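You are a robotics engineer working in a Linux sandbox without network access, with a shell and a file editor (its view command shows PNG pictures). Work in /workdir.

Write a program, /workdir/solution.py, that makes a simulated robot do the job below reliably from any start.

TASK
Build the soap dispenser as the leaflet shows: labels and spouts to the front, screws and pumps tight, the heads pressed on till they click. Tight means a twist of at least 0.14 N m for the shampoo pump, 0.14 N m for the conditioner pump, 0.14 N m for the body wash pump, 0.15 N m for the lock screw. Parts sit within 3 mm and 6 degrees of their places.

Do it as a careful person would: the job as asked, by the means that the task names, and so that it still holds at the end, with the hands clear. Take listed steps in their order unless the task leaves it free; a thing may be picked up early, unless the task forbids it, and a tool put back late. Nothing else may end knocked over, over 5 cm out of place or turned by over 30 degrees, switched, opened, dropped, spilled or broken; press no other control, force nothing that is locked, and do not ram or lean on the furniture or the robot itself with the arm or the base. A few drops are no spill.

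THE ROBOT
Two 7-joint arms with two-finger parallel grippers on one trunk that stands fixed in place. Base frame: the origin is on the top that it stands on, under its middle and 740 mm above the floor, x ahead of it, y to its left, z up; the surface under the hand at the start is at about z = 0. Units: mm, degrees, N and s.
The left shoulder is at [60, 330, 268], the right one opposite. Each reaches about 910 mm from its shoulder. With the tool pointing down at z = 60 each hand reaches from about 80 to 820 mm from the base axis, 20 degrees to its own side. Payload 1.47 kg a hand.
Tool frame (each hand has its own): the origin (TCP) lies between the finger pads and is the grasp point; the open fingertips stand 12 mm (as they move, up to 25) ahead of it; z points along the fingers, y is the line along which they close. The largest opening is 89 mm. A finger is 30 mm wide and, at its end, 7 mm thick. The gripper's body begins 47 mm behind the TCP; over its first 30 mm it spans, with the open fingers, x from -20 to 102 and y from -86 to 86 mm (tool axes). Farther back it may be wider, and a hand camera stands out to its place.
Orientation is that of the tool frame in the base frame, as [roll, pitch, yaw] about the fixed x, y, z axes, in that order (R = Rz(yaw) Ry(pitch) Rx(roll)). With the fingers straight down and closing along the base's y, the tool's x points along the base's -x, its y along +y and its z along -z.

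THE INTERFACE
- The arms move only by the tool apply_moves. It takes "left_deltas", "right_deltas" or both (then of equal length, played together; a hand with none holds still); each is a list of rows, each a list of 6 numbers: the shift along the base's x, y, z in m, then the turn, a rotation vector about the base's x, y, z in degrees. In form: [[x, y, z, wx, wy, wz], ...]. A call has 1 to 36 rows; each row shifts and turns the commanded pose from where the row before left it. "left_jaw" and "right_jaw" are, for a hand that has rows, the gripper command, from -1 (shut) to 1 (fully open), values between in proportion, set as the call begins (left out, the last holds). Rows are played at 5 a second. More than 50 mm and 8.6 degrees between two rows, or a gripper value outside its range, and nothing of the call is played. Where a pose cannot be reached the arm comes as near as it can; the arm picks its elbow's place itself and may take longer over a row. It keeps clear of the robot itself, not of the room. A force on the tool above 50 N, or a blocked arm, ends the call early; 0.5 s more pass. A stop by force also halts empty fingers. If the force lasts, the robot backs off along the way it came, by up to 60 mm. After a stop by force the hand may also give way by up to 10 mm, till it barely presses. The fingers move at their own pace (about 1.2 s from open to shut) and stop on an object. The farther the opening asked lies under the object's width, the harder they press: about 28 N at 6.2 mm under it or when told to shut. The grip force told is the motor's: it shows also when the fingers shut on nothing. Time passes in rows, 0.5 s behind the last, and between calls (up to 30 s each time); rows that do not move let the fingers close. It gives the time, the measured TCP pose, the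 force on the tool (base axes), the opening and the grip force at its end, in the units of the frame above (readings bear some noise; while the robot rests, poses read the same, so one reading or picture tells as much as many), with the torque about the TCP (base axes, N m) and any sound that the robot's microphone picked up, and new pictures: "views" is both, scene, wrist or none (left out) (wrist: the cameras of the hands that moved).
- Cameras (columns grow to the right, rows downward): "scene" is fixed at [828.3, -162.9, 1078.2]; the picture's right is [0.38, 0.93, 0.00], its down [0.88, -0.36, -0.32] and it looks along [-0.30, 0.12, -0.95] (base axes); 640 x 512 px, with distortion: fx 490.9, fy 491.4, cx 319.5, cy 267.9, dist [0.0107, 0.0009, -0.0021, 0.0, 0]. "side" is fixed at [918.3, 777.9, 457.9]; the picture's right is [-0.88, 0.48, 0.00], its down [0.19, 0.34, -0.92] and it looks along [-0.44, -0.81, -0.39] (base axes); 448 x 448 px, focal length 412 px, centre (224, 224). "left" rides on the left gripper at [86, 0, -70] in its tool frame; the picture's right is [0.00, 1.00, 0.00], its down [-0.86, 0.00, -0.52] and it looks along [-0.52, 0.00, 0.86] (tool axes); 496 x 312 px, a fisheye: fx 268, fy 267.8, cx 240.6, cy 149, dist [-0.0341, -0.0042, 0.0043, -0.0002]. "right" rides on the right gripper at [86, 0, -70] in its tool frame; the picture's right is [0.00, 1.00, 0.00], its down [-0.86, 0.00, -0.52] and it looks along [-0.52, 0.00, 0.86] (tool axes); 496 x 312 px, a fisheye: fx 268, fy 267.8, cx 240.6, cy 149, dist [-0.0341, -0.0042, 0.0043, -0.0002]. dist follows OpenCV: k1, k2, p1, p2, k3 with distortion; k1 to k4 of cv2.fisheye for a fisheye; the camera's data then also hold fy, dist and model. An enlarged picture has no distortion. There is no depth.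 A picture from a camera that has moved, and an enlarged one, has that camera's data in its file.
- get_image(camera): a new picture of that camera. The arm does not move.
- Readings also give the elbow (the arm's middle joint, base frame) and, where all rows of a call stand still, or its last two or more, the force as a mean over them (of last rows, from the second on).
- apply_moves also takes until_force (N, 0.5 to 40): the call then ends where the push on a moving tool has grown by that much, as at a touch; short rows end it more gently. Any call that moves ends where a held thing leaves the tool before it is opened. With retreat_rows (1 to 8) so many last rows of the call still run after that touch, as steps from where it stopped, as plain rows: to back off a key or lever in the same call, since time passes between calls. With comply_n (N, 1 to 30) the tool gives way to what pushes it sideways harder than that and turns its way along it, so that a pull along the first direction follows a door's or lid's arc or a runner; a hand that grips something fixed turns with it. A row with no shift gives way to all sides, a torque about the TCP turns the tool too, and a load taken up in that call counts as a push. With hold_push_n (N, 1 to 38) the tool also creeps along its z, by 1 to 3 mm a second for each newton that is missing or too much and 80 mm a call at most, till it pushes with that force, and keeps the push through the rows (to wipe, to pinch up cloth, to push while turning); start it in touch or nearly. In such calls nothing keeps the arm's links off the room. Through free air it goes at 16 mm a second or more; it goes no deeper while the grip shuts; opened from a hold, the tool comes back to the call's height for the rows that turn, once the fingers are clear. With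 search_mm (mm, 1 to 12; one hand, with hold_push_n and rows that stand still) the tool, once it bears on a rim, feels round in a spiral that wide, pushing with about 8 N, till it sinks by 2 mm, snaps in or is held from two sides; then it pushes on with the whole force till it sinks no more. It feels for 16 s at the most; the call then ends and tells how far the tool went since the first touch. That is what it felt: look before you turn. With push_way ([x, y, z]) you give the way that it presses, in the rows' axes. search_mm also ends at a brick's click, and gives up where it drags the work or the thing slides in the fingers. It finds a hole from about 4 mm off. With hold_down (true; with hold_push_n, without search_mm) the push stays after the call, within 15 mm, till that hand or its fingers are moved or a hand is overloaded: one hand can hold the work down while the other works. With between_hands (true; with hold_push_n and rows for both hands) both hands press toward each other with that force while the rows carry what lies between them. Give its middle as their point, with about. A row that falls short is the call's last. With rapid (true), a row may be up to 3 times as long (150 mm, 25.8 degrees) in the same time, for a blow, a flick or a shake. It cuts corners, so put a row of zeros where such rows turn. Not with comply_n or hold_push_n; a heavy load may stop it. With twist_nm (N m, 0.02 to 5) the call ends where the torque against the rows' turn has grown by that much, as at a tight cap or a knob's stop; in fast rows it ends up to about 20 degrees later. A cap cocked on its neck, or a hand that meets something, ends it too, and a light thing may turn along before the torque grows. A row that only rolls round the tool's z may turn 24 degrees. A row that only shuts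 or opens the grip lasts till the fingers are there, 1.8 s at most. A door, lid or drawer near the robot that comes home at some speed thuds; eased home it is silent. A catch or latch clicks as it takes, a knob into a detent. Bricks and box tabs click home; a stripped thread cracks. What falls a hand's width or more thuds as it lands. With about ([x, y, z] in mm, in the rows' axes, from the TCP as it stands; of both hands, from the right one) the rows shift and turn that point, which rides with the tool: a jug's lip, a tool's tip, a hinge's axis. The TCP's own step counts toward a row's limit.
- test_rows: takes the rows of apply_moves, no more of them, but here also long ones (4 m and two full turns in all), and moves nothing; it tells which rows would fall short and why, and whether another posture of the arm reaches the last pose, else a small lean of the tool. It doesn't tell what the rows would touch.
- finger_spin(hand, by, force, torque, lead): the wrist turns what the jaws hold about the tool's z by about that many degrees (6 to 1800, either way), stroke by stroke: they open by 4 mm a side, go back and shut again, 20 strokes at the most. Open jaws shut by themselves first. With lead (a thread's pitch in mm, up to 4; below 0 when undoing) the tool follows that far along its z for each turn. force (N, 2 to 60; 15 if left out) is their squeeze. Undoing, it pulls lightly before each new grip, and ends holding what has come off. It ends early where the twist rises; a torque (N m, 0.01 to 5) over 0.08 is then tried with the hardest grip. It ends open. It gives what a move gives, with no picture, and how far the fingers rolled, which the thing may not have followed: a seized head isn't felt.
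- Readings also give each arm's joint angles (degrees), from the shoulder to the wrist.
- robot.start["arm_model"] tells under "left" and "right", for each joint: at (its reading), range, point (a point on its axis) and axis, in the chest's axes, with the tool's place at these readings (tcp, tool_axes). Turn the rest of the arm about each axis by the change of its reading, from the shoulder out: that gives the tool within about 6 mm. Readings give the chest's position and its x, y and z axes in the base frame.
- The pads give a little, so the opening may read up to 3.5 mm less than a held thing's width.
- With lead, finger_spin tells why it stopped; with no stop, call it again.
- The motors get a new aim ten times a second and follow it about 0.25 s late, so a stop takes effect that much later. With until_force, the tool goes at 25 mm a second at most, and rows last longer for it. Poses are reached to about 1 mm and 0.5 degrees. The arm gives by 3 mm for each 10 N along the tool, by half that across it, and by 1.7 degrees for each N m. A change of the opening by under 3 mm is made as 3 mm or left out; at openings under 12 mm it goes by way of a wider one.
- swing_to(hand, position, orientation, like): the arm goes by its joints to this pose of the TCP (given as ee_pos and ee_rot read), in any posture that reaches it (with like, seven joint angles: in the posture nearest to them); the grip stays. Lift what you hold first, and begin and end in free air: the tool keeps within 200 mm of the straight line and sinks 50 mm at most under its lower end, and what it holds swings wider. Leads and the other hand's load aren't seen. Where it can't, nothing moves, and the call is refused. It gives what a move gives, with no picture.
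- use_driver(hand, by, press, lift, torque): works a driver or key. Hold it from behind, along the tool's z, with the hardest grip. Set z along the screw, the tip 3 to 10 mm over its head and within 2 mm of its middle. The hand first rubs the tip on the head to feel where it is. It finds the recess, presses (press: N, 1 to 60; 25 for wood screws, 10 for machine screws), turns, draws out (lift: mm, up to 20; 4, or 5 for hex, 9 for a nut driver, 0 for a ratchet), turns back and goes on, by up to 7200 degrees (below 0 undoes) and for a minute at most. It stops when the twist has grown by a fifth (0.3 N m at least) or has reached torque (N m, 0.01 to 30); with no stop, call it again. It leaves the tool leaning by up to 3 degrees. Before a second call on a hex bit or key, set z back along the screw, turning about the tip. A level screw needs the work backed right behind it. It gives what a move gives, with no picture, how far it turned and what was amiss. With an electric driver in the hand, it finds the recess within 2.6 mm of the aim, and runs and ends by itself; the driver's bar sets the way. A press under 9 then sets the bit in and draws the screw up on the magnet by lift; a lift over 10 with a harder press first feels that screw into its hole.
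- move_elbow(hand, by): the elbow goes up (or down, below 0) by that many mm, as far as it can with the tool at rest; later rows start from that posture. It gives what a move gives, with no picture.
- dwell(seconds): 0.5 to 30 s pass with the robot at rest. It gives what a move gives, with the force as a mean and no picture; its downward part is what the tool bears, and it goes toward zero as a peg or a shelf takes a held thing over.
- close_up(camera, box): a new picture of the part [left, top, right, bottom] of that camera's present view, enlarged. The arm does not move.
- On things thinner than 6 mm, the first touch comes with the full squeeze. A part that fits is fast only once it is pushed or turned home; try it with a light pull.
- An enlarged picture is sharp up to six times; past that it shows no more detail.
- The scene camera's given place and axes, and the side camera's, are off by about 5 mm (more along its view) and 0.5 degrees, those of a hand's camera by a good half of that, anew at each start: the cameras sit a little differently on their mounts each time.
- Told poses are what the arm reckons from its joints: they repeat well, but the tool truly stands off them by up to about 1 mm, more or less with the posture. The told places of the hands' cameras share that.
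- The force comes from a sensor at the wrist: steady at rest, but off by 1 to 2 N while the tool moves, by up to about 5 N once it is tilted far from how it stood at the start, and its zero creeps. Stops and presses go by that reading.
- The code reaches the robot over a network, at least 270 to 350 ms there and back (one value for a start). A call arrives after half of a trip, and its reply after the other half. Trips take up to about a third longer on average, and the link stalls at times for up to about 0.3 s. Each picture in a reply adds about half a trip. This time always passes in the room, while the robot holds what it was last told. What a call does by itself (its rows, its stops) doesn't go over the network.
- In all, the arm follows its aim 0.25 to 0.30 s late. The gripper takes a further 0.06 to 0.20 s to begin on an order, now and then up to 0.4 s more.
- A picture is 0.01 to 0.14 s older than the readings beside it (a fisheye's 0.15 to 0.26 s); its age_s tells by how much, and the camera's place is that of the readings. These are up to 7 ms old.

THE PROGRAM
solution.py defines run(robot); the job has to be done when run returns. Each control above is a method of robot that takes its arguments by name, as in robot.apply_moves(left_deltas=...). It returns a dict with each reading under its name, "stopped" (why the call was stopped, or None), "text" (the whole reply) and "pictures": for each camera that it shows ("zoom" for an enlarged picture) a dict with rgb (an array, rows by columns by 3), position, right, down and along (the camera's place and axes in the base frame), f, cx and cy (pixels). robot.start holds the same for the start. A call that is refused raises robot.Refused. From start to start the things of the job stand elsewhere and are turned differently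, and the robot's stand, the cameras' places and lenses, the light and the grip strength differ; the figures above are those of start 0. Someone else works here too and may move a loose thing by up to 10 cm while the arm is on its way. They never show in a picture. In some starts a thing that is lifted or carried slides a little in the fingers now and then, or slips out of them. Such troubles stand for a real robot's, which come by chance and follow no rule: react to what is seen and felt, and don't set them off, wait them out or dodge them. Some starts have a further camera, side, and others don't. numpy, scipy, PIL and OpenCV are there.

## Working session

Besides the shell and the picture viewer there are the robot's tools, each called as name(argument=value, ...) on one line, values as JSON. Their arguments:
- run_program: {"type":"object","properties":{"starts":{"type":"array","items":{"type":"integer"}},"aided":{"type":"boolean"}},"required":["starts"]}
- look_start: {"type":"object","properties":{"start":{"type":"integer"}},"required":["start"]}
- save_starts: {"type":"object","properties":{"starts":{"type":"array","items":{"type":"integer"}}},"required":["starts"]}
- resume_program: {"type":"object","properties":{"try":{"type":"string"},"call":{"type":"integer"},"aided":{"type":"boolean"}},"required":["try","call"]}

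Start 0 reads:
t: 0.0
left_ee_pos: [435.2, 157.9, 287.0]
left_ee_rot: [180.0, -0.1, -179.8]
left_wrist_force: [0.0, -0.1, 0.1]
left_torque: [0.02, 0.0, 0.0]
left_finger_gap: 88.9
left_gripper_force: 0.1
left_joint angles: [83.5, -21.4, -50.8, 119.9, -17.0, 74.8, -140.5]
left_elbow: [92.0, 410.0, 553.2]
right_ee_pos: [433.9, -161.8, 303.2]
right_ee_rot: [179.8, 0.1, -180.0]
right_wrist_force: [0.0, 0.1, 0.0]
right_torque: [-0.01, 0.0, 0.0]
right_finger_gap: 88.9
right_gripper_force: 0.0
right_joint angles: [82.9, -22.6, -49.6, 118.2, -17.4, 77.3, -140.5]
right_elbow: [90.0, -416.1, 552.1]
chest position: [-0.1, 0.1, 268.1]
chest axes: [[1.0, 0.0, 0.0], [0.0, 1.0, 0.0], [0.0, 0.0, 1.0]]
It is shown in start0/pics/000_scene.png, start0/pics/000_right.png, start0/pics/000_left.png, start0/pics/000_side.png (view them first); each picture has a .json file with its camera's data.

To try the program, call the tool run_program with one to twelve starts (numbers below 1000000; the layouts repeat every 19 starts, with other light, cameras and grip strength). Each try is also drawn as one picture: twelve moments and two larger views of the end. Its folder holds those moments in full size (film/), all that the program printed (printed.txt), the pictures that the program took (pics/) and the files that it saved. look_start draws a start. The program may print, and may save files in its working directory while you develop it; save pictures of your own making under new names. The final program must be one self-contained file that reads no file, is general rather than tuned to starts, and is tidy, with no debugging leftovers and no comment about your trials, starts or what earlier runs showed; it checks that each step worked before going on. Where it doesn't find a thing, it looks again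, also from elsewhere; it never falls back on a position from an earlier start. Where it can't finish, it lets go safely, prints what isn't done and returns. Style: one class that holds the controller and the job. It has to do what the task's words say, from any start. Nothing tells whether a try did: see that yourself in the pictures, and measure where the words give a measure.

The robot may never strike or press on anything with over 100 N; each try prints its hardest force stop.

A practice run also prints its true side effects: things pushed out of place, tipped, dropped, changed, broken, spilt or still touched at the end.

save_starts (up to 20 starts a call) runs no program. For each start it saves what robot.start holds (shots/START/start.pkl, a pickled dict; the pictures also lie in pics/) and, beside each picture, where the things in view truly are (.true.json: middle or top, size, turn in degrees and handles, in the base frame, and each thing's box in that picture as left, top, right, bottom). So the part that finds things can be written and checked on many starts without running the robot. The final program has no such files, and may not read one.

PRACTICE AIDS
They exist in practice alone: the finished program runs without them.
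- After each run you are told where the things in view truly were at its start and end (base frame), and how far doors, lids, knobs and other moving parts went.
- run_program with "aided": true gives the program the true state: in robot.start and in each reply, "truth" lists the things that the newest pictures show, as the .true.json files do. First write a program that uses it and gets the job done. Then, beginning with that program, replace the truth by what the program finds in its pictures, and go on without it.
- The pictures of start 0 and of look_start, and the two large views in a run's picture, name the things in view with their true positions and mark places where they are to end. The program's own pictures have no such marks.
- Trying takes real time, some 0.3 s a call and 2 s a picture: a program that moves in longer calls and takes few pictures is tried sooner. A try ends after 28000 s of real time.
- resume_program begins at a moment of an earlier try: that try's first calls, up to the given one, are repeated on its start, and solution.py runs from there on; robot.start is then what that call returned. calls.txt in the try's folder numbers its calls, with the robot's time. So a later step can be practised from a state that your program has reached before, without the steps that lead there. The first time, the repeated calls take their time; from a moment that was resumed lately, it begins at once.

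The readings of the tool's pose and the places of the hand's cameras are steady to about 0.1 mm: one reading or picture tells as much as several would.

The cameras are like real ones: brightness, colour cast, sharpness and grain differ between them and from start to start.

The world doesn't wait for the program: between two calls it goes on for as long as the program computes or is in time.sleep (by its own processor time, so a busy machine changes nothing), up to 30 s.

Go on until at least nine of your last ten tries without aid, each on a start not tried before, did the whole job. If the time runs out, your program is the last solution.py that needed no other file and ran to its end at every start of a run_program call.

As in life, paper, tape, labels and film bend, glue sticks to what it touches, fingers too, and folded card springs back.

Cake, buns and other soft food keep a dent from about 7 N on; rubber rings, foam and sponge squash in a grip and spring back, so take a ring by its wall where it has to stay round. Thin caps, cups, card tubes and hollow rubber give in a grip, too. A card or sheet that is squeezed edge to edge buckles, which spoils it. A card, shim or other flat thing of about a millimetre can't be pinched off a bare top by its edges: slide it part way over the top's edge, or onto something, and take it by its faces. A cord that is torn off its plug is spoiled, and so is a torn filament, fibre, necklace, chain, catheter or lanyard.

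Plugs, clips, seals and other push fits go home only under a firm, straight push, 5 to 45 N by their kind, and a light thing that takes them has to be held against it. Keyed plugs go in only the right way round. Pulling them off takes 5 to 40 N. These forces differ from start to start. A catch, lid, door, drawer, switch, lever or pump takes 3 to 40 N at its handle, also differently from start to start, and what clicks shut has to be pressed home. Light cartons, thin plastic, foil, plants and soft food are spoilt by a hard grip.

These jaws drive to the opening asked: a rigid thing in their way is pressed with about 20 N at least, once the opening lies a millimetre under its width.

```bash
cd /workdir; ls -laR . | head -50; cat start0/pics/*.json; nproc; python3 -V
```

```text
.:
total 16
drwxr-xr-x  4 agent agent 4096 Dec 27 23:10 .
drwxr-xr-x 22 root  root  4096 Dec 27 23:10 ..
drwxr-xr-x  2 agent agent 4096 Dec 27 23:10 pics
drwxr-xr-x  3 agent agent 4096 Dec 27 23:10 start0

./pics:
total 8
drwxr-xr-x 2 agent agent 4096 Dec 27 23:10 .
drwxr-xr-x 4 agent agent 4096 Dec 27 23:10 ..

./start0:
total 12
drwxr-xr-x 3 agent agent 4096 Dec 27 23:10 .
drwxr-xr-x 4 agent agent 4096 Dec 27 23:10 ..
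drwxr-xr-x 2 agent agent 4096 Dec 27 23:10 pics

./start0/pics:
total 1236
drwxr-xr-x 2 agent agent   4096 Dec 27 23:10 .
drwxr-xr-x 3 agent agent   4096 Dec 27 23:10 ..
-rw-r--r-- 1 agent agent    269 Jan  1  1970 000_left.json
-rw-r--r-- 1 agent agent 237510 Jan  1  1970 000_left.png
-rw-r--r-- 1 agent agent    270 Jan  1  1970 000_right.json
-rw-r--r-- 1 agent agent 214531 Jan  1  1970 000_right.png
-rw-r--r-- 1 agent agent    270 Jan  1  1970 000_scene.json
-rw-r--r-- 1 agent agent 461438 Jan  1  1970 000_scene.png
-rw-r--r-- 1 agent agent    195 Jan  1  1970 000_side.json
-rw-r--r-- 1 agent agent 320036 Jan  1  1970 000_side.png
{"position": [349.3, 157.5, 357.5], "right": [-0.0052, 1.0, 0.0002], "down": [0.8564, 0.0043, 0.5163], "along": [0.5163, 0.0029, -0.8564], "f": 268.0, "cx": 240.6, "cy": 149.0, "fy": 267.8, "dist": [-0.0341, -0.0042, 0.0043, -0.0002], "model": "fisheye", "age_s": 0.22}{"position": [347.9, -162.2, 373.3], "right": [-0.0006, 1.0, 0.0027], "down": [0.8542, -0.0008, 0.52], "along": [0.5199, 0.0027, -0.8542], "f": 268.0, "cx": 240.6, "cy": 149.0, "fy": 267.8, "dist": [-0.0341, -0.0042, 0.0043, -0.0002], "model": "fisheye", "age_s": 0.227}{"position": [828.3, -162.9, 1078.2], "right": [0.3759, 0.9267, 0.0], "down": [0.8774, -0.3559, -0.3216], "along": [-0.298, 0.1209, -0.9469], "f": 490.9, "cx": 319.5, "cy": 267.9, "fy": 491.4, "dist": [0.0107, 0.0009, -0.0021, 0.0, 0], "model": "radial", "age_s": 0.016}{"position": [918.3, 777.9, 457.9], "right": [-0.8774, 0.4797, 0.0], "down": [0.1854, 0.3391, -0.9223], "along": [-0.4425, -0.8092, -0.3865], "f": 412.3, "cx": 224.0, "cy": 224.0, "age_s": 0.021}2
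Python 3.13.15
```

View /workdir/start0/pics/000_scene.png

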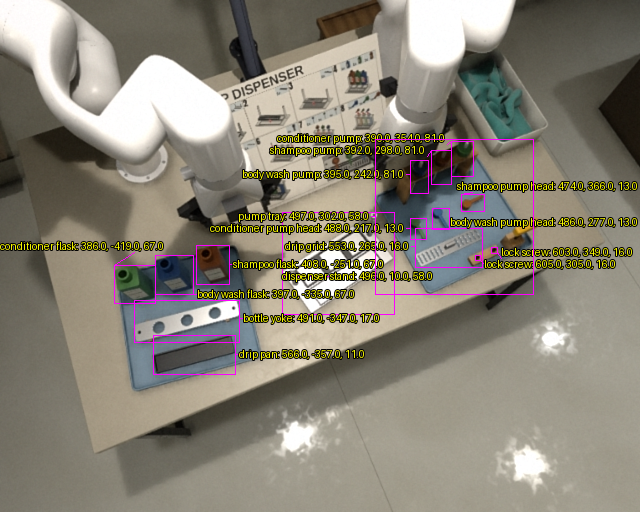

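View /workdir/start0/pics/000_right.png

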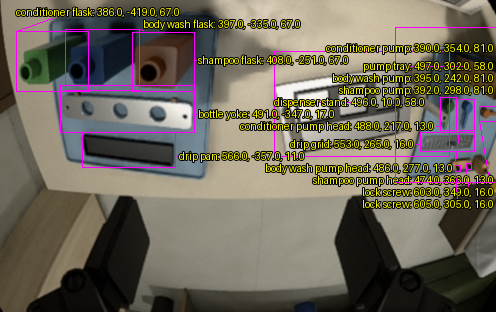

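View /workdir/start0/pics/000_left.png

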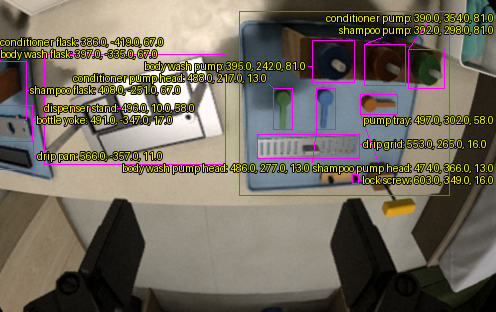

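View /workdir/start0/pics/000_side.png

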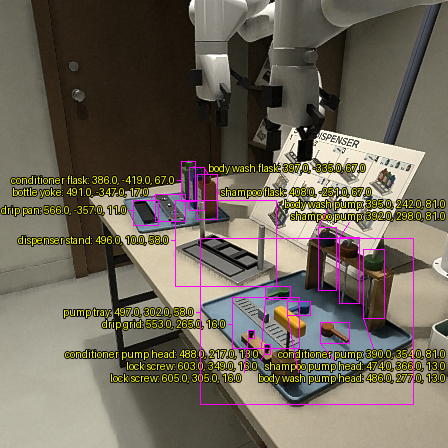

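save_starts(starts=[0,1,2,3,4,5,6,7,8,9,10,11,12,13,14,15,16,17,18])

```text
shots/0: start.pkl, pics/000_scene.true.json, pics/000_right.true.json, pics/000_left.true.json, pics/000_side.true.json
shots/1: start.pkl, pics/000_scene.true.json, pics/000_right.true.json, pics/000_left.true.json, pics/000_side.true.json
shots/2: start.pkl, pics/000_scene.true.json, pics/000_right.true.json, pics/000_left.true.json, pics/000_side.true.json
shots/3: start.pkl, pics/000_scene.true.json, pics/000_right.true.json, pics/000_left.true.json, pics/000_side.true.json
shots/4: start.pkl, pics/000_scene.true.json, pics/000_right.true.json, pics/000_left.true.json, pics/000_side.true.json
shots/5: start.pkl, pics/000_scene.true.json, pics/000_right.true.json, pics/000_left.true.json, pics/000_side.true.json
shots/6: start.pkl, pics/000_scene.true.json, pics/000_right.true.json, pics/000_left.true.json, pics/000_side.true.json
shots/7: start.pkl, pics/000_scene.true.json, pics/000_right.true.json, pics/000_left.true.json, pics/000_side.true.json
shots/8: start.pkl, pics/000_scene.true.json, pics/000_right.true.json, pics/000_left.true.json, pics/000_side.true.json
shots/9: start.pkl, pics/000_scene.true.json, pics/000_right.true.json, pics/000_left.true.json, pics/000_side.true.json
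shots/10: start.pkl, pics/000_scene.true.json, pics/000_right.true.json, pics/000_left.true.json, pics/000_side.true.json
shots/11: start.pkl, pics/000_scene.true.json, pics/000_right.true.json, pics/000_left.true.json, pics/000_side.true.json
shots/12: start.pkl, pics/000_scene.true.json, pics/000_right.true.json, pics/000_left.true.json, pics/000_side.true.json
shots/13: start.pkl, pics/000_scene.true.json, pics/000_right.true.json, pics/000_left.true.json, pics/000_side.true.json
shots/14: start.pkl, pics/000_scene.true.json, pics/000_right.true.json, pics/000_left.true.json, pics/000_side.true.json
shots/15: start.pkl, pics/000_scene.true.json, pics/000_right.true.json, pics/000_left.true.json, pics/000_side.true.json
shots/16: start.pkl, pics/000_scene.true.json, pics/000_right.true.json, pics/000_left.true.json, pics/000_side.true.json
shots/17: start.pkl, pics/000_scene.true.json, pics/000_right.true.json, pics/000_left.true.json, pics/000_side.true.json
shots/18: start.pkl, pics/000_scene.true.json, pics/000_right.true.json, pics/000_left.true.json, pics/000_side.true.json
```

```bash
cd /workdir; ls shots/0 shots/0/pics; cat shots/0/pics/000_scene.true.json; python3 -c "
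import pickle
d=pickle.load(open('shots/0/start.pkl','rb'))
for k,v in d.items():
    if k=='pictures':
        for c,p in v.items(): print(c,{a:(b if a!='rgb' else b.shape) for a,b in p.items()})
    else: print(k,':',v)
"
```

```text
shots/0:
pics
start.pkl

shots/0/pics:
000_left.json
000_left.png
000_left.true.json
000_right.json
000_right.png
000_right.true.json
000_scene.json
000_scene.png
000_scene.true.json
000_side.json
000_side.png
000_side.true.json
{"time_s": 0.0, "things": [{"name": "dispenser stand", "centre": [496.0, 10.0, 58.0], "size": [230.0, 120.0, 115.0], "yaw": 102.0, "tilt": 0, "foot_top_z": [0.0, 115.0], "box": [282, 212, 394, 314]}, {"name": "shampoo flask", "centre": [408.0, -251.0, 67.0], "size": [46.0, 46.0, 126.0], "yaw": 83.0, "tilt": 0, "foot_top_z": [4.0, 130.0], "box": [196, 245, 229, 284]}, {"name": "body wash flask", "centre": [397.0, -335.0, 67.0], "size": [46.0, 46.0, 126.0], "yaw": 83.0, "tilt": 0, "foot_top_z": [4.0, 130.0], "box": [155, 255, 193, 294]}, {"name": "conditioner flask", "centre": [386.0, -419.0, 67.0], "size": [46.0, 46.0, 126.0], "yaw": 83.0, "tilt": 0, "foot_top_z": [4.0, 130.0], "box": [114, 265, 155, 303]}, {"name": "drip grid", "centre": [553.0, 265.0, 16.0], "size": [162.0, 32.0, 23.0], "yaw": 93.0, "tilt": 0, "foot_top_z": [4.0, 27.0], "box": [415, 228, 482, 267]}, {"name": "bottle yoke", "centre": [491.0, -347.0, 17.0], "size": [228.0, 40.0, 6.0], "yaw": 83.0, "tilt": 0, "foot_top_z": [14.0, 20.0], "box": [134, 300, 239, 342]}, {"name": "drip pan", "centre": [566.0, -357.0, 11.0], "size": [170.0, 40.0, 14.0], "yaw": 83.0, "tilt": 0, "foot_top_z": [4.0, 18.0], "box": [153, 335, 235, 374]}, {"name": "shampoo pump", "centre": [392.0, 298.0, 81.0], "size": [33.0, 33.0, 139.0], "yaw": 93.0, "tilt": 0, "foot_top_z":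 [11.0, 150.0], "box": [431, 150, 451, 184]}, {"name": "body wash pump", "centre": [395.0, 242.0, 81.0], "size": [33.0, 33.0, 139.0], "yaw": 93.0, "tilt": 0, "foot_top_z": [11.0, 150.0], "box": [410, 160, 428, 193]}, {"name": "conditioner pump", "centre": [390.0, 354.0, 81.0], "size": [33.0, 33.0, 139.0], "yaw": 93.0, "tilt": 0, "foot_top_z": [11.0, 150.0], "box": [451, 141, 473, 176]}, {"name": "shampoo pump head", "centre": [474.0, 366.0, 13.0], "size": [22.0, 57.0, 18.0], "yaw": -175.0, "tilt": 0, "foot_top_z": [4.0, 22.0], "box": [461, 194, 484, 211]}, {"name": "conditioner pump head", "centre": [488.0, 217.0, 13.0], "size": [22.0, 57.0, 18.0], "yaw": 93.0, "tilt": 0, "foot_top_z": [4.0, 22.0], "box": [410, 218, 426, 239]}, {"name": "lock screw", "centre": [603.0, 349.0, 16.0], "size": [10.0, 10.0, 24.0], "yaw": 93.0, "tilt": 0, "foot_top_z": [4.0, 28.0], "box": [491, 247, 497, 253]}, {"name": "body wash pump head", "centre": [486.0, 277.0, 13.0], "size": [22.0, 57.0, 18.0], "yaw": 93.0, "tilt": 0, "foot_top_z": [4.0, 22.0], "box": [432, 208, 449, 229]}, {"name": "lock screw", "centre": [605.0, 305.0, 16.0], "size": [10.0, 10.0, 24.0], "yaw": 93.0, "tilt": 0, "foot_top_z": [4.0, 28.0], "box": [475, 255, 480, 260]}, {"name": "pump tray", "centre": [497.0, 302.0, 58.0], "size": [280.0, 270.0, 116.0], "yaw": 93.0, "tilt": 0, "foot_top_z": [0.0, 116.0], "box": [375, 139, 533, 294]}]}stopped : None
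text : t: 0.0
left_ee_pos: [435.2, 157.9, 287.0]
left_ee_rot: [180.0, -0.1, -179.8]
left_wrist_force: [0.0, -0.1, 0.1]
left_torque: [0.02, 0.0, 0.0]
left_finger_gap: 88.9
left_gripper_force: 0.1
left_joint angles: [83.5, -21.4, -50.8, 119.9, -17.0, 74.8, -140.5]
left_elbow: [92.0, 410.0, 553.2]
right_ee_pos: [433.9, -161.8, 303.2]
right_ee_rot: [179.8, 0.1, -180.0]
right_wrist_force: [0.0, 0.1, 0.0]
right_torque: [-0.01, 0.0, 0.0]
right_finger_gap: 88.9
right_gripper_force: 0.0
right_joint angles: [82.9, -22.6, -49.6, 118.2, -17.4, 77.3, -140.5]
right_elbow: [90.0, -416.1, 552.1]
chest position: [-0.1, 0.1, 268.1]
chest axes: [[1.0, 0.0, 0.0], [0.0, 1.0, 0.0], [0.0, 0.0, 1.0]]
t : 0.0
left_ee_pos : [435.2, 157.9, 287.0]
left_ee_rot : [180.0, -0.1, -179.8]
left_wrist_force : [0.0, -0.1, 0.1]
left_torque : [0.02, 0.0, 0.0]
left_finger_gap : 88.9
left_gripper_force : 0.1
left_joint angles : [83.5, -21.4, -50.8, 119.9, -17.0, 74.8, -140.5]
left_elbow : [92.0, 410.0, 553.2]
right_ee_pos : [433.9, -161.8, 303.2]
right_ee_rot : [179.8, 0.1, -180.0]
right_wrist_force : [0.0, 0.1, 0.0]
right_torque : [-0.01, 0.0, 0.0]
right_finger_gap : 88.9
right_gripper_force : 0.0
right_joint angles : [82.9, -22.6, -49.6, 118.2, -17.4, 77.3, -140.5]
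right_elbow : [90.0, -416.1, 552.1]
chest position : [-0.1, 0.1, 268.1]
chest axes : [[1.0, 0.0, 0.0], [0.0, 1.0, 0.0], [0.0, 0.0, 1.0]]
scene {'position': array([ 828.3, -162.9, 1078.2]), 'right': array([0.3759, 0.9267, 0.    ]), 'down': array([ 0.8774, -0.3559, -0.3216]), 'along': array([-0.298 ,  0.1209, -0.9469]), 'f': 490.9, 'cx': 319.5, 'cy': 267.9, 'fy': 491.4, 'dist': array([ 0.0107,  0.0009, -0.0021,  0.    ,  0.    ]), 'model': 'radial', 'age_s': 0.016, 'rgb': (512, 640, 3)}
right {'position': array([ 347.9, -162.2,  373.3]), 'right': array([-6.0e-04,  1.0e+00,  2.7e-03]), 'down': array([ 8.542e-01, -8.000e-04,  5.200e-01]), 'along': array([ 0.5199,  0.0027, -0.8542]), 'f': 268.0, 'cx': 240.6, 'cy': 149.0, 'fy': 267.8, 'dist': array([-0.0341, -0.0042,  0.0043, -0.0002]), 'model': 'fisheye', 'age_s': 0.227, 'rgb': (312, 496, 3)}
left {'position': array([349.3, 157.5, 357.5]), 'right': array([-5.2e-03,  1.0e+00,  2.0e-04]), 'down': array([0.8564, 0.0043, 0.5163]), 'along': array([ 0.5163,  0.0029, -0.8564]), 'f': 268.0, 'cx': 240.6, 'cy': 149.0, 'fy': 267.8, 'dist': array([-0.0341, -0.0042,  0.0043, -0.0002]), 'model': 'fisheye', 'age_s': 0.22, 'rgb': (312, 496, 3)}
side {'position': array([918.3, 777.9, 457.9]), 'right': array([-0.8774,  0.4797,  0.    ]), 'down': array([ 0.1854,  0.3391, -0.9223]), 'along': array([-0.4425, -0.8092, -0.3865]), 'f': 412.3, 'cx': 224.0, 'cy': 224.0, 'age_s': 0.021, 'rgb': (448, 448, 3)}
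arm_model : {'left': {'at': [83.52, -21.38, -50.85, 119.87, -16.98, 74.8, -140.47], 'range': [[-175.0, 175.0], [-116.0, 118.0], [-175.0, 175.0], [-3.0, 181.0], [-175.0, 175.0], [-95.0, 178.0], [-175.0, 175.0]], 'point': [[60.0, 330.0, 0.0], [60.0, 330.0, 0.0], [47.9, 436.2, 272.9], [91.9, 410.1, 285.0], [377.0, 205.9, 265.9], [377.0, 205.9, 265.9], [435.5, 157.8, 168.8]], 'axis': [[0.0, 0.0, -1.0], [0.9936, 0.1128, 0.0], [0.0411, -0.3623, -0.9312], [0.5459, 0.7887, -0.2827], [-0.7461, 0.6112, 0.2642], [0.6334, 0.7738, -0.0011], [0.0024, -0.0005, 1.0]], 'slides': [False, False, False, False, False, False, False], 'tcp': [435.2, 157.9, 19.0], 'tool_axes': [[-1.0, -0.004, 0.0024], [-0.004, 1.0, 0.0005], [-0.0024, 0.0005, -1.0]]}, 'right': {'at': [82.91, -22.65, -49.57, 118.2, -17.41, 77.33, -140.48], 'range': [[-175.0, 175.0], [-116.0, 118.0], [-175.0, 175.0], [-3.0, 181.0], [-175.0, 175.0], [-95.0, 178.0], [-175.0, 175.0]], 'point': [[60.0, -330.0, 0.0], [60.0, -330.0, 0.0], [46.1, -442.0, 270.4], [89.6, -415.7, 283.6], [374.7, -210.7, 281.8], [374.7, -210.7, 281.8], [433.6, -162.1, 185.0]], 'axis': [[0.0, 0.0, 1.0], [-0.9924, 0.1234, 0.0], [-0.0475, -0.3821, 0.9229], [-0.5569, 0.7771, 0.2931], [0.7533, 0.6212, -0.216], [-0.6361, 0.7716, 0.001], [0.002, 0.0029, -1.0]], 'slides': [False, False, False, False, False, False, False], 'tcp': [433.9, -161.7, 35.2], 'tool_axes': [[-1.0, 0.0004, -0.002], [0.0004, 1.0, 0.0029], [0.002, 0.0029, -1.0]]}}
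```

```bash
cd /workdir; cat > tab.py <<'E'
import json,glob,pickle
for s in range(19):
    d=pickle.load(open(f'shots/{s}/start.pkl','rb'))
    T={}
    for f in glob.glob(f'shots/{s}/pics/*.true.json'):
        for t in json.load(open(f))['things']:
            T[(t['name'],tuple(t['centre']))]=t
    print('==',s,list(d['pictures']),d['left_ee_pos'],d['right_ee_pos'],d['pictures']['scene']['position'],d['pictures'].get('side',{}).get('position'))
    for k in sorted(T):
        t=T[k]; print('  ',t['name'],t['centre'],t['size'],t['yaw'],t['tilt'],{a:b for a,b in t.items() if a not in('name','centre','size','yaw','tilt','box','foot_top_z')})
E
python3 tab.py | head -150
python3 -c "
import cv2,numpy as np
ims=[cv2.imread(f'shots/{s}/pics/000_scene.png') for s in range(19)]
ims.append(ims[0]*0)
for k in range(4):
    r=ims[k*6:k*6+6]
    while len(r)<6: r.append(ims[0]*0)
    cv2.imwrite(f'pics/m{k}.jpg',np.vstack([np.hstack(r[:3]),np.hstack(r[3:])]))
"
```

```text
== 0 ['scene', 'right', 'left', 'side'] [435.2, 157.9, 287.0] [433.9, -161.8, 303.2] [ 828.3 -162.9 1078.2] [918.3 777.9 457.9]
   body wash flask [397.0, -335.0, 67.0] [46.0, 46.0, 126.0] 83.0 0 {}
   body wash pump [395.0, 242.0, 81.0] [33.0, 33.0, 139.0] 93.0 0 {}
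   body wash pump head [486.0, 277.0, 13.0] [22.0, 57.0, 18.0] 93.0 0 {}
   bottle yoke [491.0, -347.0, 17.0] [228.0, 40.0, 6.0] 83.0 0 {}
   conditioner flask [386.0, -419.0, 67.0] [46.0, 46.0, 126.0] 83.0 0 {}
   conditioner pump [390.0, 354.0, 81.0] [33.0, 33.0, 139.0] 93.0 0 {}
   conditioner pump head [488.0, 217.0, 13.0] [22.0, 57.0, 18.0] 93.0 0 {}
   dispenser stand [496.0, 10.0, 58.0] [230.0, 120.0, 115.0] 102.0 0 {}
   drip grid [553.0, 265.0, 16.0] [162.0, 32.0, 23.0] 93.0 0 {}
   drip pan [566.0, -357.0, 11.0] [170.0, 40.0, 14.0] 83.0 0 {}
   lock screw [603.0, 349.0, 16.0] [10.0, 10.0, 24.0] 93.0 0 {}
   lock screw [605.0, 305.0, 16.0] [10.0, 10.0, 24.0] 93.0 0 {}
   pump tray [497.0, 302.0, 58.0] [280.0, 270.0, 116.0] 93.0 0 {}
   shampoo flask [408.0, -251.0, 67.0] [46.0, 46.0, 126.0] 83.0 0 {}
   shampoo pump [392.0, 298.0, 81.0] [33.0, 33.0, 139.0] 93.0 0 {}
   shampoo pump head [474.0, 366.0, 13.0] [22.0, 57.0, 18.0] -175.0 0 {}
== 1 ['scene', 'right', 'left', 'side'] [429.0, 173.2, 294.4] [437.9, -237.2, 365.5] [1029.9  136.6 1354.3] [1087.  1026.8  635.5]
   body wash flask [398.0, -309.0, 67.0] [46.0, 46.0, 126.0] 89.0 0 {}
   body wash pump [392.0, 247.0, 81.0] [33.0, 33.0, 139.0] 88.0 0 {}
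   body wash pump head [485.0, 274.0, 13.0] [22.0, 57.0, 18.0] 88.0 0 {}
   bottle yoke [493.0, -310.0, 17.0] [228.0, 40.0, 6.0] 89.0 0 {}
   conditioner flask [397.0, -394.0, 67.0] [46.0, 46.0, 126.0] 89.0 0 {}
   conditioner pump [396.0, 359.0, 81.0] [33.0, 33.0, 139.0] 88.0 0 {}
   conditioner pump head [483.0, 214.0, 13.0] [22.0, 57.0, 18.0] 88.0 0 {}
   dispenser stand [492.0, 5.0, 58.0] [230.0, 120.0, 115.0] 111.0 0 {}
   drip grid [551.0, 257.0, 16.0] [162.0, 32.0, 23.0] 88.0 0 {}
   drip pan [568.0, -311.0, 11.0] [170.0, 40.0, 14.0] 89.0 0 {}
   lock screw [607.0, 293.0, 16.0] [10.0, 10.0, 24.0] 88.0 0 {}
   lock screw [608.0, 337.0, 16.0] [10.0, 10.0, 24.0] 88.0 0 {}
   pump tray [499.0, 299.0, 58.0] [280.0, 270.0, 116.0] 88.0 0 {}
   shampoo flask [398.0, -224.0, 67.0] [46.0, 46.0, 126.0] 89.0 0 {}
   shampoo pump [394.0, 303.0, 81.0] [33.0, 33.0, 139.0] 88.0 0 {}
   shampoo pump head [488.0, 334.0, 13.0] [22.0, 57.0, 18.0] 88.0 0 {}
== 2 ['scene', 'right', 'left', 'side'] [362.3, 148.4, 327.2] [357.5, -159.3, 357.6] [ 986.5 -238.1 1378.2] [1098.3  690.9  382.1]
   body wash flask [403.0, -325.0, 67.0] [46.0, 46.0, 126.0] 92.0 0 {}
   body wash pump [379.0, 250.0, 81.0] [33.0, 33.0, 139.0] 91.0 0 {}
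   body wash pump head [471.0, 283.0, 13.0] [22.0, 57.0, 18.0] 91.0 0 {}
   bottle yoke [498.0, -321.0, 17.0] [228.0, 40.0, 6.0] 92.0 0 {}
   conditioner flask [407.0, -410.0, 67.0] [46.0, 46.0, 126.0] 92.0 0 {}
   conditioner pump [376.0, 362.0, 81.0] [33.0, 33.0, 139.0] 91.0 0 {}
   conditioner pump head [472.0, 223.0, 13.0] [22.0, 57.0, 18.0] 91.0 0 {}
   dispenser stand [488.0, -3.0, 58.0] [230.0, 120.0, 115.0] 22.0 0 {}
   drip grid [537.0, 270.0, 16.0] [162.0, 32.0, 23.0] 91.0 0 {}
   drip pan [573.0, -318.0, 11.0] [170.0, 40.0, 14.0] 92.0 0 {}
   lock screw [590.0, 353.0, 16.0] [10.0, 10.0, 24.0] 91.0 0 {}
   lock screw [607.0, 307.0, 8.0] [10.0, 10.0, 24.0] -35.0 82 {}
   shampoo flask [399.0, -240.0, 67.0] [46.0, 46.0, 126.0] 92.0 0 {}
   shampoo pump [378.0, 306.0, 81.0] [33.0, 33.0, 139.0] 91.0 0 {}
   shampoo pump head [469.0, 343.0, 13.0] [22.0, 57.0, 18.0] 91.0 0 {}
   soap dispenser leaflet [206.0, -5.0, 133.0] [420.0, 193.0, 265.0] 84.0 0 {}
== 3 ['scene', 'right', 'left', 'side'] [401.1, 231.5, 318.7] [361.3, -150.8, 359.1] [ 987.9  -25.6 1389.8] [1164.9  995.8  651.8]
   body wash flask [387.0, -305.0, 67.0] [46.0, 46.0, 126.0] 90.0 0 {}
   body wash pump [378.0, 255.0, 81.0] [33.0, 33.0, 139.0] 89.0 0 {}
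   body wash pump head [471.0, 285.0, 13.0] [22.0, 57.0, 18.0] 89.0 0 {}
   bottle yoke [482.0, -305.0, 17.0] [228.0, 40.0, 6.0] 90.0 0 {}
   conditioner flask [387.0, -390.0, 67.0] [46.0, 46.0, 126.0] 90.0 0 {}
   conditioner pump [380.0, 367.0, 81.0] [33.0, 33.0, 139.0] 89.0 0 {}
   conditioner pump head [470.0, 225.0, 13.0] [22.0, 57.0, 18.0] 89.0 0 {}
   dispenser stand [449.0, 70.0, 58.0] [230.0, 120.0, 115.0] 9.0 0 {}
   drip grid [537.0, 269.0, 16.0] [162.0, 32.0, 23.0] 89.0 0 {}
   drip pan [557.0, -305.0, 11.0] [170.0, 40.0, 14.0] 90.0 0 {}
   lock screw [592.0, 350.0, 16.0] [10.0, 10.0, 24.0] 89.0 0 {}
   lock screw [643.0, 336.0, 4.0] [10.0, 10.0, 24.0] 127.0 82 {}
   pump tray [484.0, 309.0, 58.0] [280.0, 270.0, 116.0] 89.0 0 {}
   shampoo flask [387.0, -220.0, 67.0] [46.0, 46.0, 126.0] 90.0 0 {}
   shampoo pump [379.0, 311.0, 81.0] [33.0, 33.0, 139.0] 89.0 0 {}
   shampoo pump head [472.0, 345.0, 13.0] [22.0, 57.0, 18.0] 89.0 0 {}
== 4 ['scene', 'right', 'left', 'side'] [418.9, 198.5, 288.1] [359.7, -154.0, 346.5] [7.2940e+02 2.0000e-01 1.1026e+03] [1051.  1114.5  633.7]
   body wash flask [392.0, -263.0, 67.0] [46.0, 46.0, 126.0] 94.0 0 {}
   body wash pump [373.0, 307.0, 81.0] [33.0, 33.0, 139.0] 88.0 0 {}
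   body wash pump head [467.0, 335.0, 13.0] [22.0, 57.0, 18.0] 88.0 0 {}
   bottle yoke [486.0, -256.0, 17.0] [228.0, 40.0, 6.0] 94.0 0 {}
   conditioner flask [398.0, -348.0, 67.0] [46.0, 46.0, 126.0] 94.0 0 {}
   conditioner pump [377.0, 419.0, 81.0] [33.0, 33.0, 139.0] 88.0 0 {}
   conditioner pump head [465.0, 275.0, 13.0] [22.0, 57.0, 18.0] 88.0 0 {}
   dispenser stand [460.0, 23.0, 58.0] [230.0, 120.0, 115.0] 22.0 0 {}
   drip grid [533.0, 318.0, 16.0] [162.0, 32.0, 23.0] 88.0 0 {}
   drip pan [561.0, -251.0, 11.0] [170.0, 40.0, 14.0] 94.0 0 {}
   lock screw [588.0, 354.0, 16.0] [10.0, 10.0, 24.0] 88.0 0 {}
   lock screw [589.0, 398.0, 16.0] [10.0, 10.0, 24.0] 88.0 0 {}
   pump tray [480.0, 359.0, 58.0] [280.0, 270.0, 116.0] 88.0 0 {}
   shampoo flask [386.0, -178.0, 67.0] [46.0, 46.0, 126.0] 94.0 0 {}
   shampoo pump [375.0, 363.0, 81.0] [33.0, 33.0, 139.0] 88.0 0 {}
   shampoo pump head [469.0, 395.0, 13.0] [22.0, 57.0, 18.0] 88.0 0 {}
== 5 ['scene', 'right', 'left', 'side'] [433.2, 162.7, 292.7] [346.3, -183.2, 348.8] [ 689.4   58.9 1106.5] [1116.5 1076.8  446.7]
   body wash flask [394.0, -318.0, 67.0] [46.0, 46.0, 126.0] 83.0 0 {}
   body wash pump [382.0, 250.0, 81.0] [33.0, 33.0, 139.0] 86.0 0 {}
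   body wash pump head [477.0, 274.0, 13.0] [22.0, 57.0, 18.0] 86.0 0 {}
   bottle yoke [489.0, -330.0, 17.0] [228.0, 40.0, 6.0] 83.0 0 {}
   conditioner flask [383.0, -402.0, 67.0] [46.0, 46.0, 126.0] 83.0 0 {}
   conditioner pump [391.0, 362.0, 81.0] [33.0, 33.0, 139.0] 86.0 0 {}
   conditioner pump head [472.0, 214.0, 13.0] [22.0, 57.0, 18.0] 86.0 0 {}
   dispenser stand [478.0, -14.0, 58.0] [230.0, 120.0, 115.0] -83.0 0 {}
   drip grid [542.0, 254.0, 16.0] [162.0, 32.0, 23.0] 86.0 0 {}
   drip pan [563.0, -340.0, 11.0] [170.0, 40.0, 14.0] 83.0 0 {}
   lock screw [599.0, 287.0, 16.0] [10.0, 10.0, 24.0] 86.0 0 {}
   lock screw [602.0, 331.0, 16.0] [10.0, 10.0, 24.0] 86.0 0 {}
   pump tray [491.0, 298.0, 58.0] [280.0, 270.0, 116.0] 86.0 0 {}
   shampoo flask [405.0, -233.0, 67.0] [46.0, 46.0, 126.0] 83.0 0 {}
   shampoo pump [387.0, 306.0, 81.0] [33.0, 33.0, 139.0] 86.0 0 {}
   shampoo pump head [482.0, 334.0, 13.0] [22.0, 57.0, 18.0] 86.0 0 {}
== 6 ['scene', 'right', 'left', 'side'] [368.7, 132.6, 359.4] [364.6, -142.1, 347.2] [ 820.2   38.6 1100.5] [1137.9  657.8  507.3]
   body wash flask [442.0, -327.0, 67.0] [46.0, 46.0, 126.0] 85.0 0 {}
   body wash pump [422.0, 249.0, 81.0] [33.0, 33.0, 139.0] 87.0 0 {}
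   body wash pump head [505.0, 273.0, 13.0] [22.0, 57.0, 18.0] -123.0 0 {}
   bottle yoke [537.0, -335.0, 17.0] [228.0, 40.0, 6.0] 85.0 0 {}
   conditioner flask [435.0, -412.0, 67.0] [46.0, 46.0, 126.0] 85.0 0 {}
   conditioner pump [428.0, 361.0, 81.0] [33.0, 33.0, 139.0] 87.0 0 {}
   conditioner pump head [512.0, 215.0, 13.0] [22.0, 57.0, 18.0] 87.0 0 {}
   dispenser stand [537.0, -1.0, 58.0] [230.0, 120.0, 115.0] 110.0 0 {}
   drip grid [581.0, 256.0, 16.0] [162.0, 32.0, 23.0] 87.0 0 {}
   drip pan [611.0, -341.0, 11.0] [170.0, 40.0, 14.0] 85.0 0 {}
   lock screw [640.0, 335.0, 16.0] [10.0, 10.0, 24.0] 87.0 0 {}
   lock screw [653.0, 295.0, 16.0] [10.0, 10.0, 24.0] 61.0 0 {}
   shampoo flask [449.0, -242.0, 67.0] [46.0, 46.0, 126.0] 85.0 0 {}
   shampoo pump [425.0, 305.0, 81.0] [33.0, 33.0, 139.0] 87.0 0 {}
   shampoo pump head [519.0, 335.0, 13.0] [22.0, 57.0, 18.0] 87.0 0 {}
   soap dispenser leaflet [256.0, -18.0, 133.0] [420.0, 193.0, 265.0] 90.0 0 {}
== 7 ['scene', 'right', 'left', 'side'] [437.3, 151.0, 297.0] [433.9, -162.5, 298.1] [ 685.4   42.6 1107.1] [1137.6 1037.1  584.5]
   body wash flask [401.0, -320.0, 67.0] [46.0, 46.0, 126.0] 95.0 0 {}
   body wash pump [388.0, 256.0, 81.0] [33.0, 33.0, 139.0] 86.0 0 {}
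   body wash pump head [490.0, 284.0, 13.0] [22.0, 57.0, 18.0] 139.0 0 {}
   bottle yoke [496.0, -312.0, 17.0] [228.0, 40.0, 6.0] 95.0 0 {}
   conditioner flask [408.0, -405.0, 67.0] [46.0, 46.0, 126.0] 95.0 0 {}
   conditioner pump [396.0, 368.0, 81.0] [33.0, 33.0, 139.0] 86.0 0 {}
   conditioner pump head [478.0, 221.0, 13.0] [22.0, 57.0, 18.0] 86.0 0 {}
   dispenser stand [503.0, -38.0, 58.0] [230.0, 120.0, 115.0] -155.0 0 {}
   drip grid [548.0, 261.0, 16.0] [162.0, 32.0, 23.0] 86.0 0 {}
   drip pan [570.0, -306.0, 11.0] [170.0, 40.0, 14.0] 95.0 0 {}
   lock screw [604.0, 295.0, 16.0] [10.0, 10.0, 24.0] 86.0 0 {}
   lock screw [607.0, 339.0, 16.0] [10.0, 10.0, 24.0] 86.0 0 {}
   pump tray [497.0, 305.0, 58.0] [280.0, 270.0, 116.0] 86.0 0 {}
   shampoo flask [394.0, -235.0, 67.0] [46.0, 46.0, 126.0] 95.0 0 {}
   shampoo pump [392.0, 312.0, 81.0] [33.0, 33.0, 139.0] 86.0 0 {}
   shampoo pump head [486.0, 340.0, 13.0] [22.0, 57.0, 18.0] 86.0 0 {}
== 8 ['scene', 'right', 'left', 'side'] [361.1, 153.0, 317.8] [376.7, -106.5, 375.2] [ 645.   128.6 1109.4] [1149.2 1094.9  509.3]
   body wash flask [381.0, -275.0, 67.0] [46.0, 46.0, 126.0] 89.0 0 {}
   body wash pump [382.0, 298.0, 81.0] [33.0, 33.0, 139.0] 90.0 0 {}
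   body wash pump head [474.0, 328.0, 13.0] [22.0, 57.0, 18.0] 90.0 0 {}
   bottle yoke [476.0, -277.0, 17.0] [228.0, 40.0, 6.0] 89.0 0 {}
   conditioner flask [379.0, -360.0, 67.0] [46.0, 46.0, 126.0] 89.0 0 {}
   conditioner pump [382.0, 410.0, 81.0] [33.0, 33.0, 139.0] 90.0 0 {}
   conditioner pump head [474.0, 268.0, 13.0] [22.0, 57.0, 18.0] 90.0 0 {}
   dispenser stand [484.0, 55.0, 58.0] [230.0, 120.0, 115.0] 145.0 0 {}
   drip grid [541.0, 313.0, 16.0] [162.0, 32.0, 23.0] 90.0 0 {}
   drip pan [551.0, -279.0, 11.0] [170.0, 40.0, 14.0] 89.0 0 {}
   lock screw [578.0, 351.0, 8.0] [10.0, 10.0, 24.0] 45.0 82 {}
   lock screw [595.0, 395.0, 16.0] [10.0, 10.0, 24.0] 90.0 0 {}
   shampoo flask [383.0, -190.0, 67.0] [46.0, 46.0, 126.0] 89.0 0 {}
```

View /workdir/pics/m0.jpg

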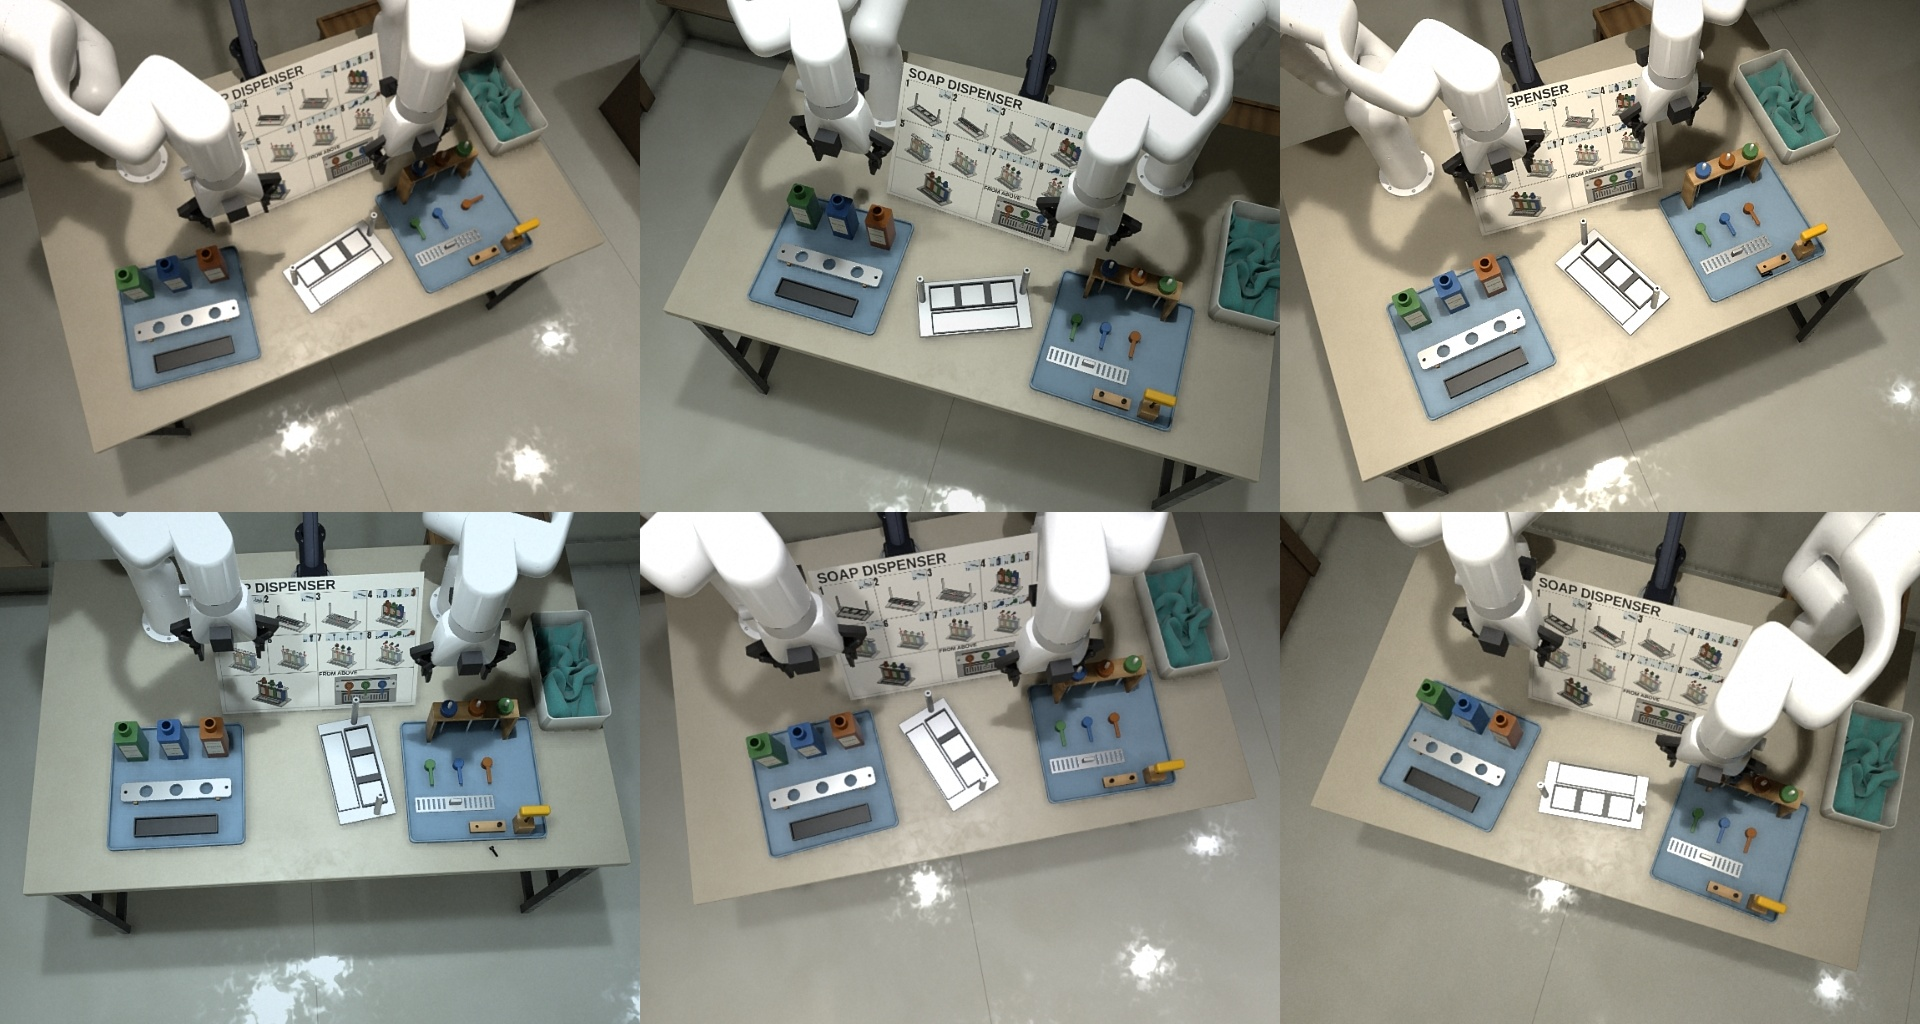

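```bash
cd /workdir; cat > tab.py <<'E'
import json,glob,pickle
for s in range(19):
    d=pickle.load(open(f'shots/{s}/start.pkl','rb'))
    T={}
    for f in glob.glob(f'shots/{s}/pics/*.true.json'):
        for t in json.load(open(f))['things']:
            T[(t['name'],tuple(t['centre']))]=t
    print('==',s,len(d['pictures']),end=' ')
    for k in sorted(T):
        t=T[k]
        if any(w in t['name'] for w in('stand','screw','head','leaflet','key','driver','body wash flask')) or t['tilt']:
            print(''.join(w[0] for w in t['name'].split()),[int(v) for v in t['centre']],int(t['yaw']),t['tilt'] or '',end='; ')
    print()
    names=set(k[0] for k in T)
E
python3 tab.py; cat shots/*/pics/*.true.json | grep -o '"name": "[^"]*"' | sort | uniq -c
```

```text
== 0 4 bwf [397, -335, 67] 83 ; bwph [486, 277, 13] 93 ; cph [488, 217, 13] 93 ; ds [496, 10, 58] 102 ; ls [603, 349, 16] 93 ; ls [605, 305, 16] 93 ; sph [474, 366, 13] -175 ; 
== 1 4 bwf [398, -309, 67] 89 ; bwph [485, 274, 13] 88 ; cph [483, 214, 13] 88 ; ds [492, 5, 58] 111 ; ls [607, 293, 16] 88 ; ls [608, 337, 16] 88 ; sph [488, 334, 13] 88 ; 
== 2 4 bwf [403, -325, 67] 92 ; bwph [471, 283, 13] 91 ; cph [472, 223, 13] 91 ; ds [488, -3, 58] 22 ; ls [590, 353, 16] 91 ; ls [607, 307, 8] -35 82; sph [469, 343, 13] 91 ; sdl [206, -5, 133] 84 ; 
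== 3 4 bwf [387, -305, 67] 90 ; bwph [471, 285, 13] 89 ; cph [470, 225, 13] 89 ; ds [449, 70, 58] 9 ; ls [592, 350, 16] 89 ; ls [643, 336, 4] 127 82; sph [472, 345, 13] 89 ; 
== 4 4 bwf [392, -263, 67] 94 ; bwph [467, 335, 13] 88 ; cph [465, 275, 13] 88 ; ds [460, 23, 58] 22 ; ls [588, 354, 16] 88 ; ls [589, 398, 16] 88 ; sph [469, 395, 13] 88 ; 
== 5 4 bwf [394, -318, 67] 83 ; bwph [477, 274, 13] 86 ; cph [472, 214, 13] 86 ; ds [478, -14, 58] -83 ; ls [599, 287, 16] 86 ; ls [602, 331, 16] 86 ; sph [482, 334, 13] 86 ; 
== 6 4 bwf [442, -327, 67] 85 ; bwph [505, 273, 13] -123 ; cph [512, 215, 13] 87 ; ds [537, -1, 58] 110 ; ls [640, 335, 16] 87 ; ls [653, 295, 16] 61 ; sph [519, 335, 13] 87 ; sdl [256, -18, 133] 90 ; 
== 7 4 bwf [401, -320, 67] 95 ; bwph [490, 284, 13] 139 ; cph [478, 221, 13] 86 ; ds [503, -38, 58] -155 ; ls [604, 295, 16] 86 ; ls [607, 339, 16] 86 ; sph [486, 340, 13] 86 ; 
== 8 4 bwf [381, -275, 67] 89 ; bwph [474, 328, 13] 90 ; cph [474, 268, 13] 90 ; ds [484, 55, 58] 145 ; ls [578, 351, 8] 45 82; ls [595, 395, 16] 90 ; sph [475, 388, 13] 90 ; sdl [210, 50, 133] 90 ; 
== 9 4 bwf [456, -269, 67] 92 ; bwph [531, 320, 13] 151 ; cph [533, 267, 13] 93 ; ds [561, 32, 58] 153 ; ls [648, 399, 16] 93 ; ls [650, 355, 16] 93 ; sph [528, 387, 13] 93 ; sdl [263, 83, 133] 86 ; 
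== 10 4 bwf [452, -416, 67] 93 ; bwph [511, 185, 13] 91 ; cph [512, 125, 13] 91 ; ds [557, -82, 58] -82 ; ls [632, 209, 16] 91 ; ls [645, 251, 16] -171 ; sph [511, 245, 13] 91 ; sdl [255, -68, 133] 91 ; 
== 11 4 bwf [445, -265, 67] 90 ; bwph [520, 333, 13] 92 ; cph [522, 273, 13] 92 ; ds [539, 96, 58] -17 ; ls [639, 404, 16] 92 ; ls [655, 348, 16] -95 ; sph [518, 393, 13] 92 ; sdl [262, 128, 133] 93 ; 
== 12 4 bwf [449, -317, 67] 92 ; bwph [521, 274, 13] 89 ; cph [519, 214, 13] 89 ; ds [528, 6, 58] -34 ; ls [642, 294, 16] 89 ; ls [657, 332, 16] -177 ; sph [522, 334, 13] 89 ; sdl [259, 23, 133] 94 ; 
== 13 4 bwf [451, -270, 67] 95 ; bwph [513, 340, 13] 90 ; cph [525, 261, 13] 26 ; ds [551, 50, 58] -37 ; ls [633, 363, 16] 90 ; ls [633, 407, 16] 90 ; sph [513, 400, 13] 90 ; sdl [264, 69, 133] 91 ; 
== 14 4 bwf [349, -358, 67] 87 ; bwph [413, 240, 13] 90 ; cph [413, 180, 13] 90 ; ds [423, -34, 58] 29 ; ls [516, 294, 8] -139 82; sph [413, 300, 13] 90 ; sdl [162, -19, 133] 91 ; 
== 15 4 bwf [447, -404, 67] 93 ; bwph [526, 159, 13] -74 ; cph [540, 118, 13] 93 ; ds [525, -105, 58] 145 ; ls [648, 185, 8] -67 82; ls [654, 251, 16] 93 ; sph [534, 238, 13] 93 ; sdl [265, -85, 133] 91 ; 
== 16 4 bwf [436, -278, 67] 93 ; bwph [504, 340, 13] 165 ; cph [513, 280, 13] 90 ; ds [536, 51, 58] -105 ; ls [633, 363, 16] 90 ; ls [633, 407, 16] 90 ; sph [513, 400, 13] 90 ; sdl [260, 50, 133] 90 ; 
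== 17 4 bwf [450, -229, 67] 90 ; bwph [517, 374, 13] 87 ; cph [513, 314, 13] 87 ; ds [537, 77, 58] -111 ; ls [638, 390, 16] 87 ; ls [641, 434, 16] 87 ; sph [533, 428, 13] 143 ; sdl [263, 39, 133] 92 ; 
== 18 4 bwf [445, -415, 67] 90 ; bwph [519, 183, 13] 93 ; cph [522, 123, 13] 93 ; ds [558, -124, 58] 32 ; ls [636, 256, 16] 93 ; ls [656, 214, 8] -143 82; sph [516, 243, 13] 93 ; sdl [254, -171, 133] 92 ; 
     76 "name": "body wash flask"
     76 "name": "body wash pump head"
     76 "name": "body wash pump"
     76 "name": "bottle yoke"
     76 "name": "conditioner flask"
     76 "name": "conditioner pump head"
     76 "name": "conditioner pump"
     76 "name": "dispenser stand"
     76 "name": "drip grid"
     76 "name": "drip pan"
    148 "name": "lock screw"
     28 "name": "pump tray"
     76 "name": "shampoo flask"
     76 "name": "shampoo pump head"
     76 "name": "shampoo pump"
     52 "name": "soap dispenser leaflet"
```

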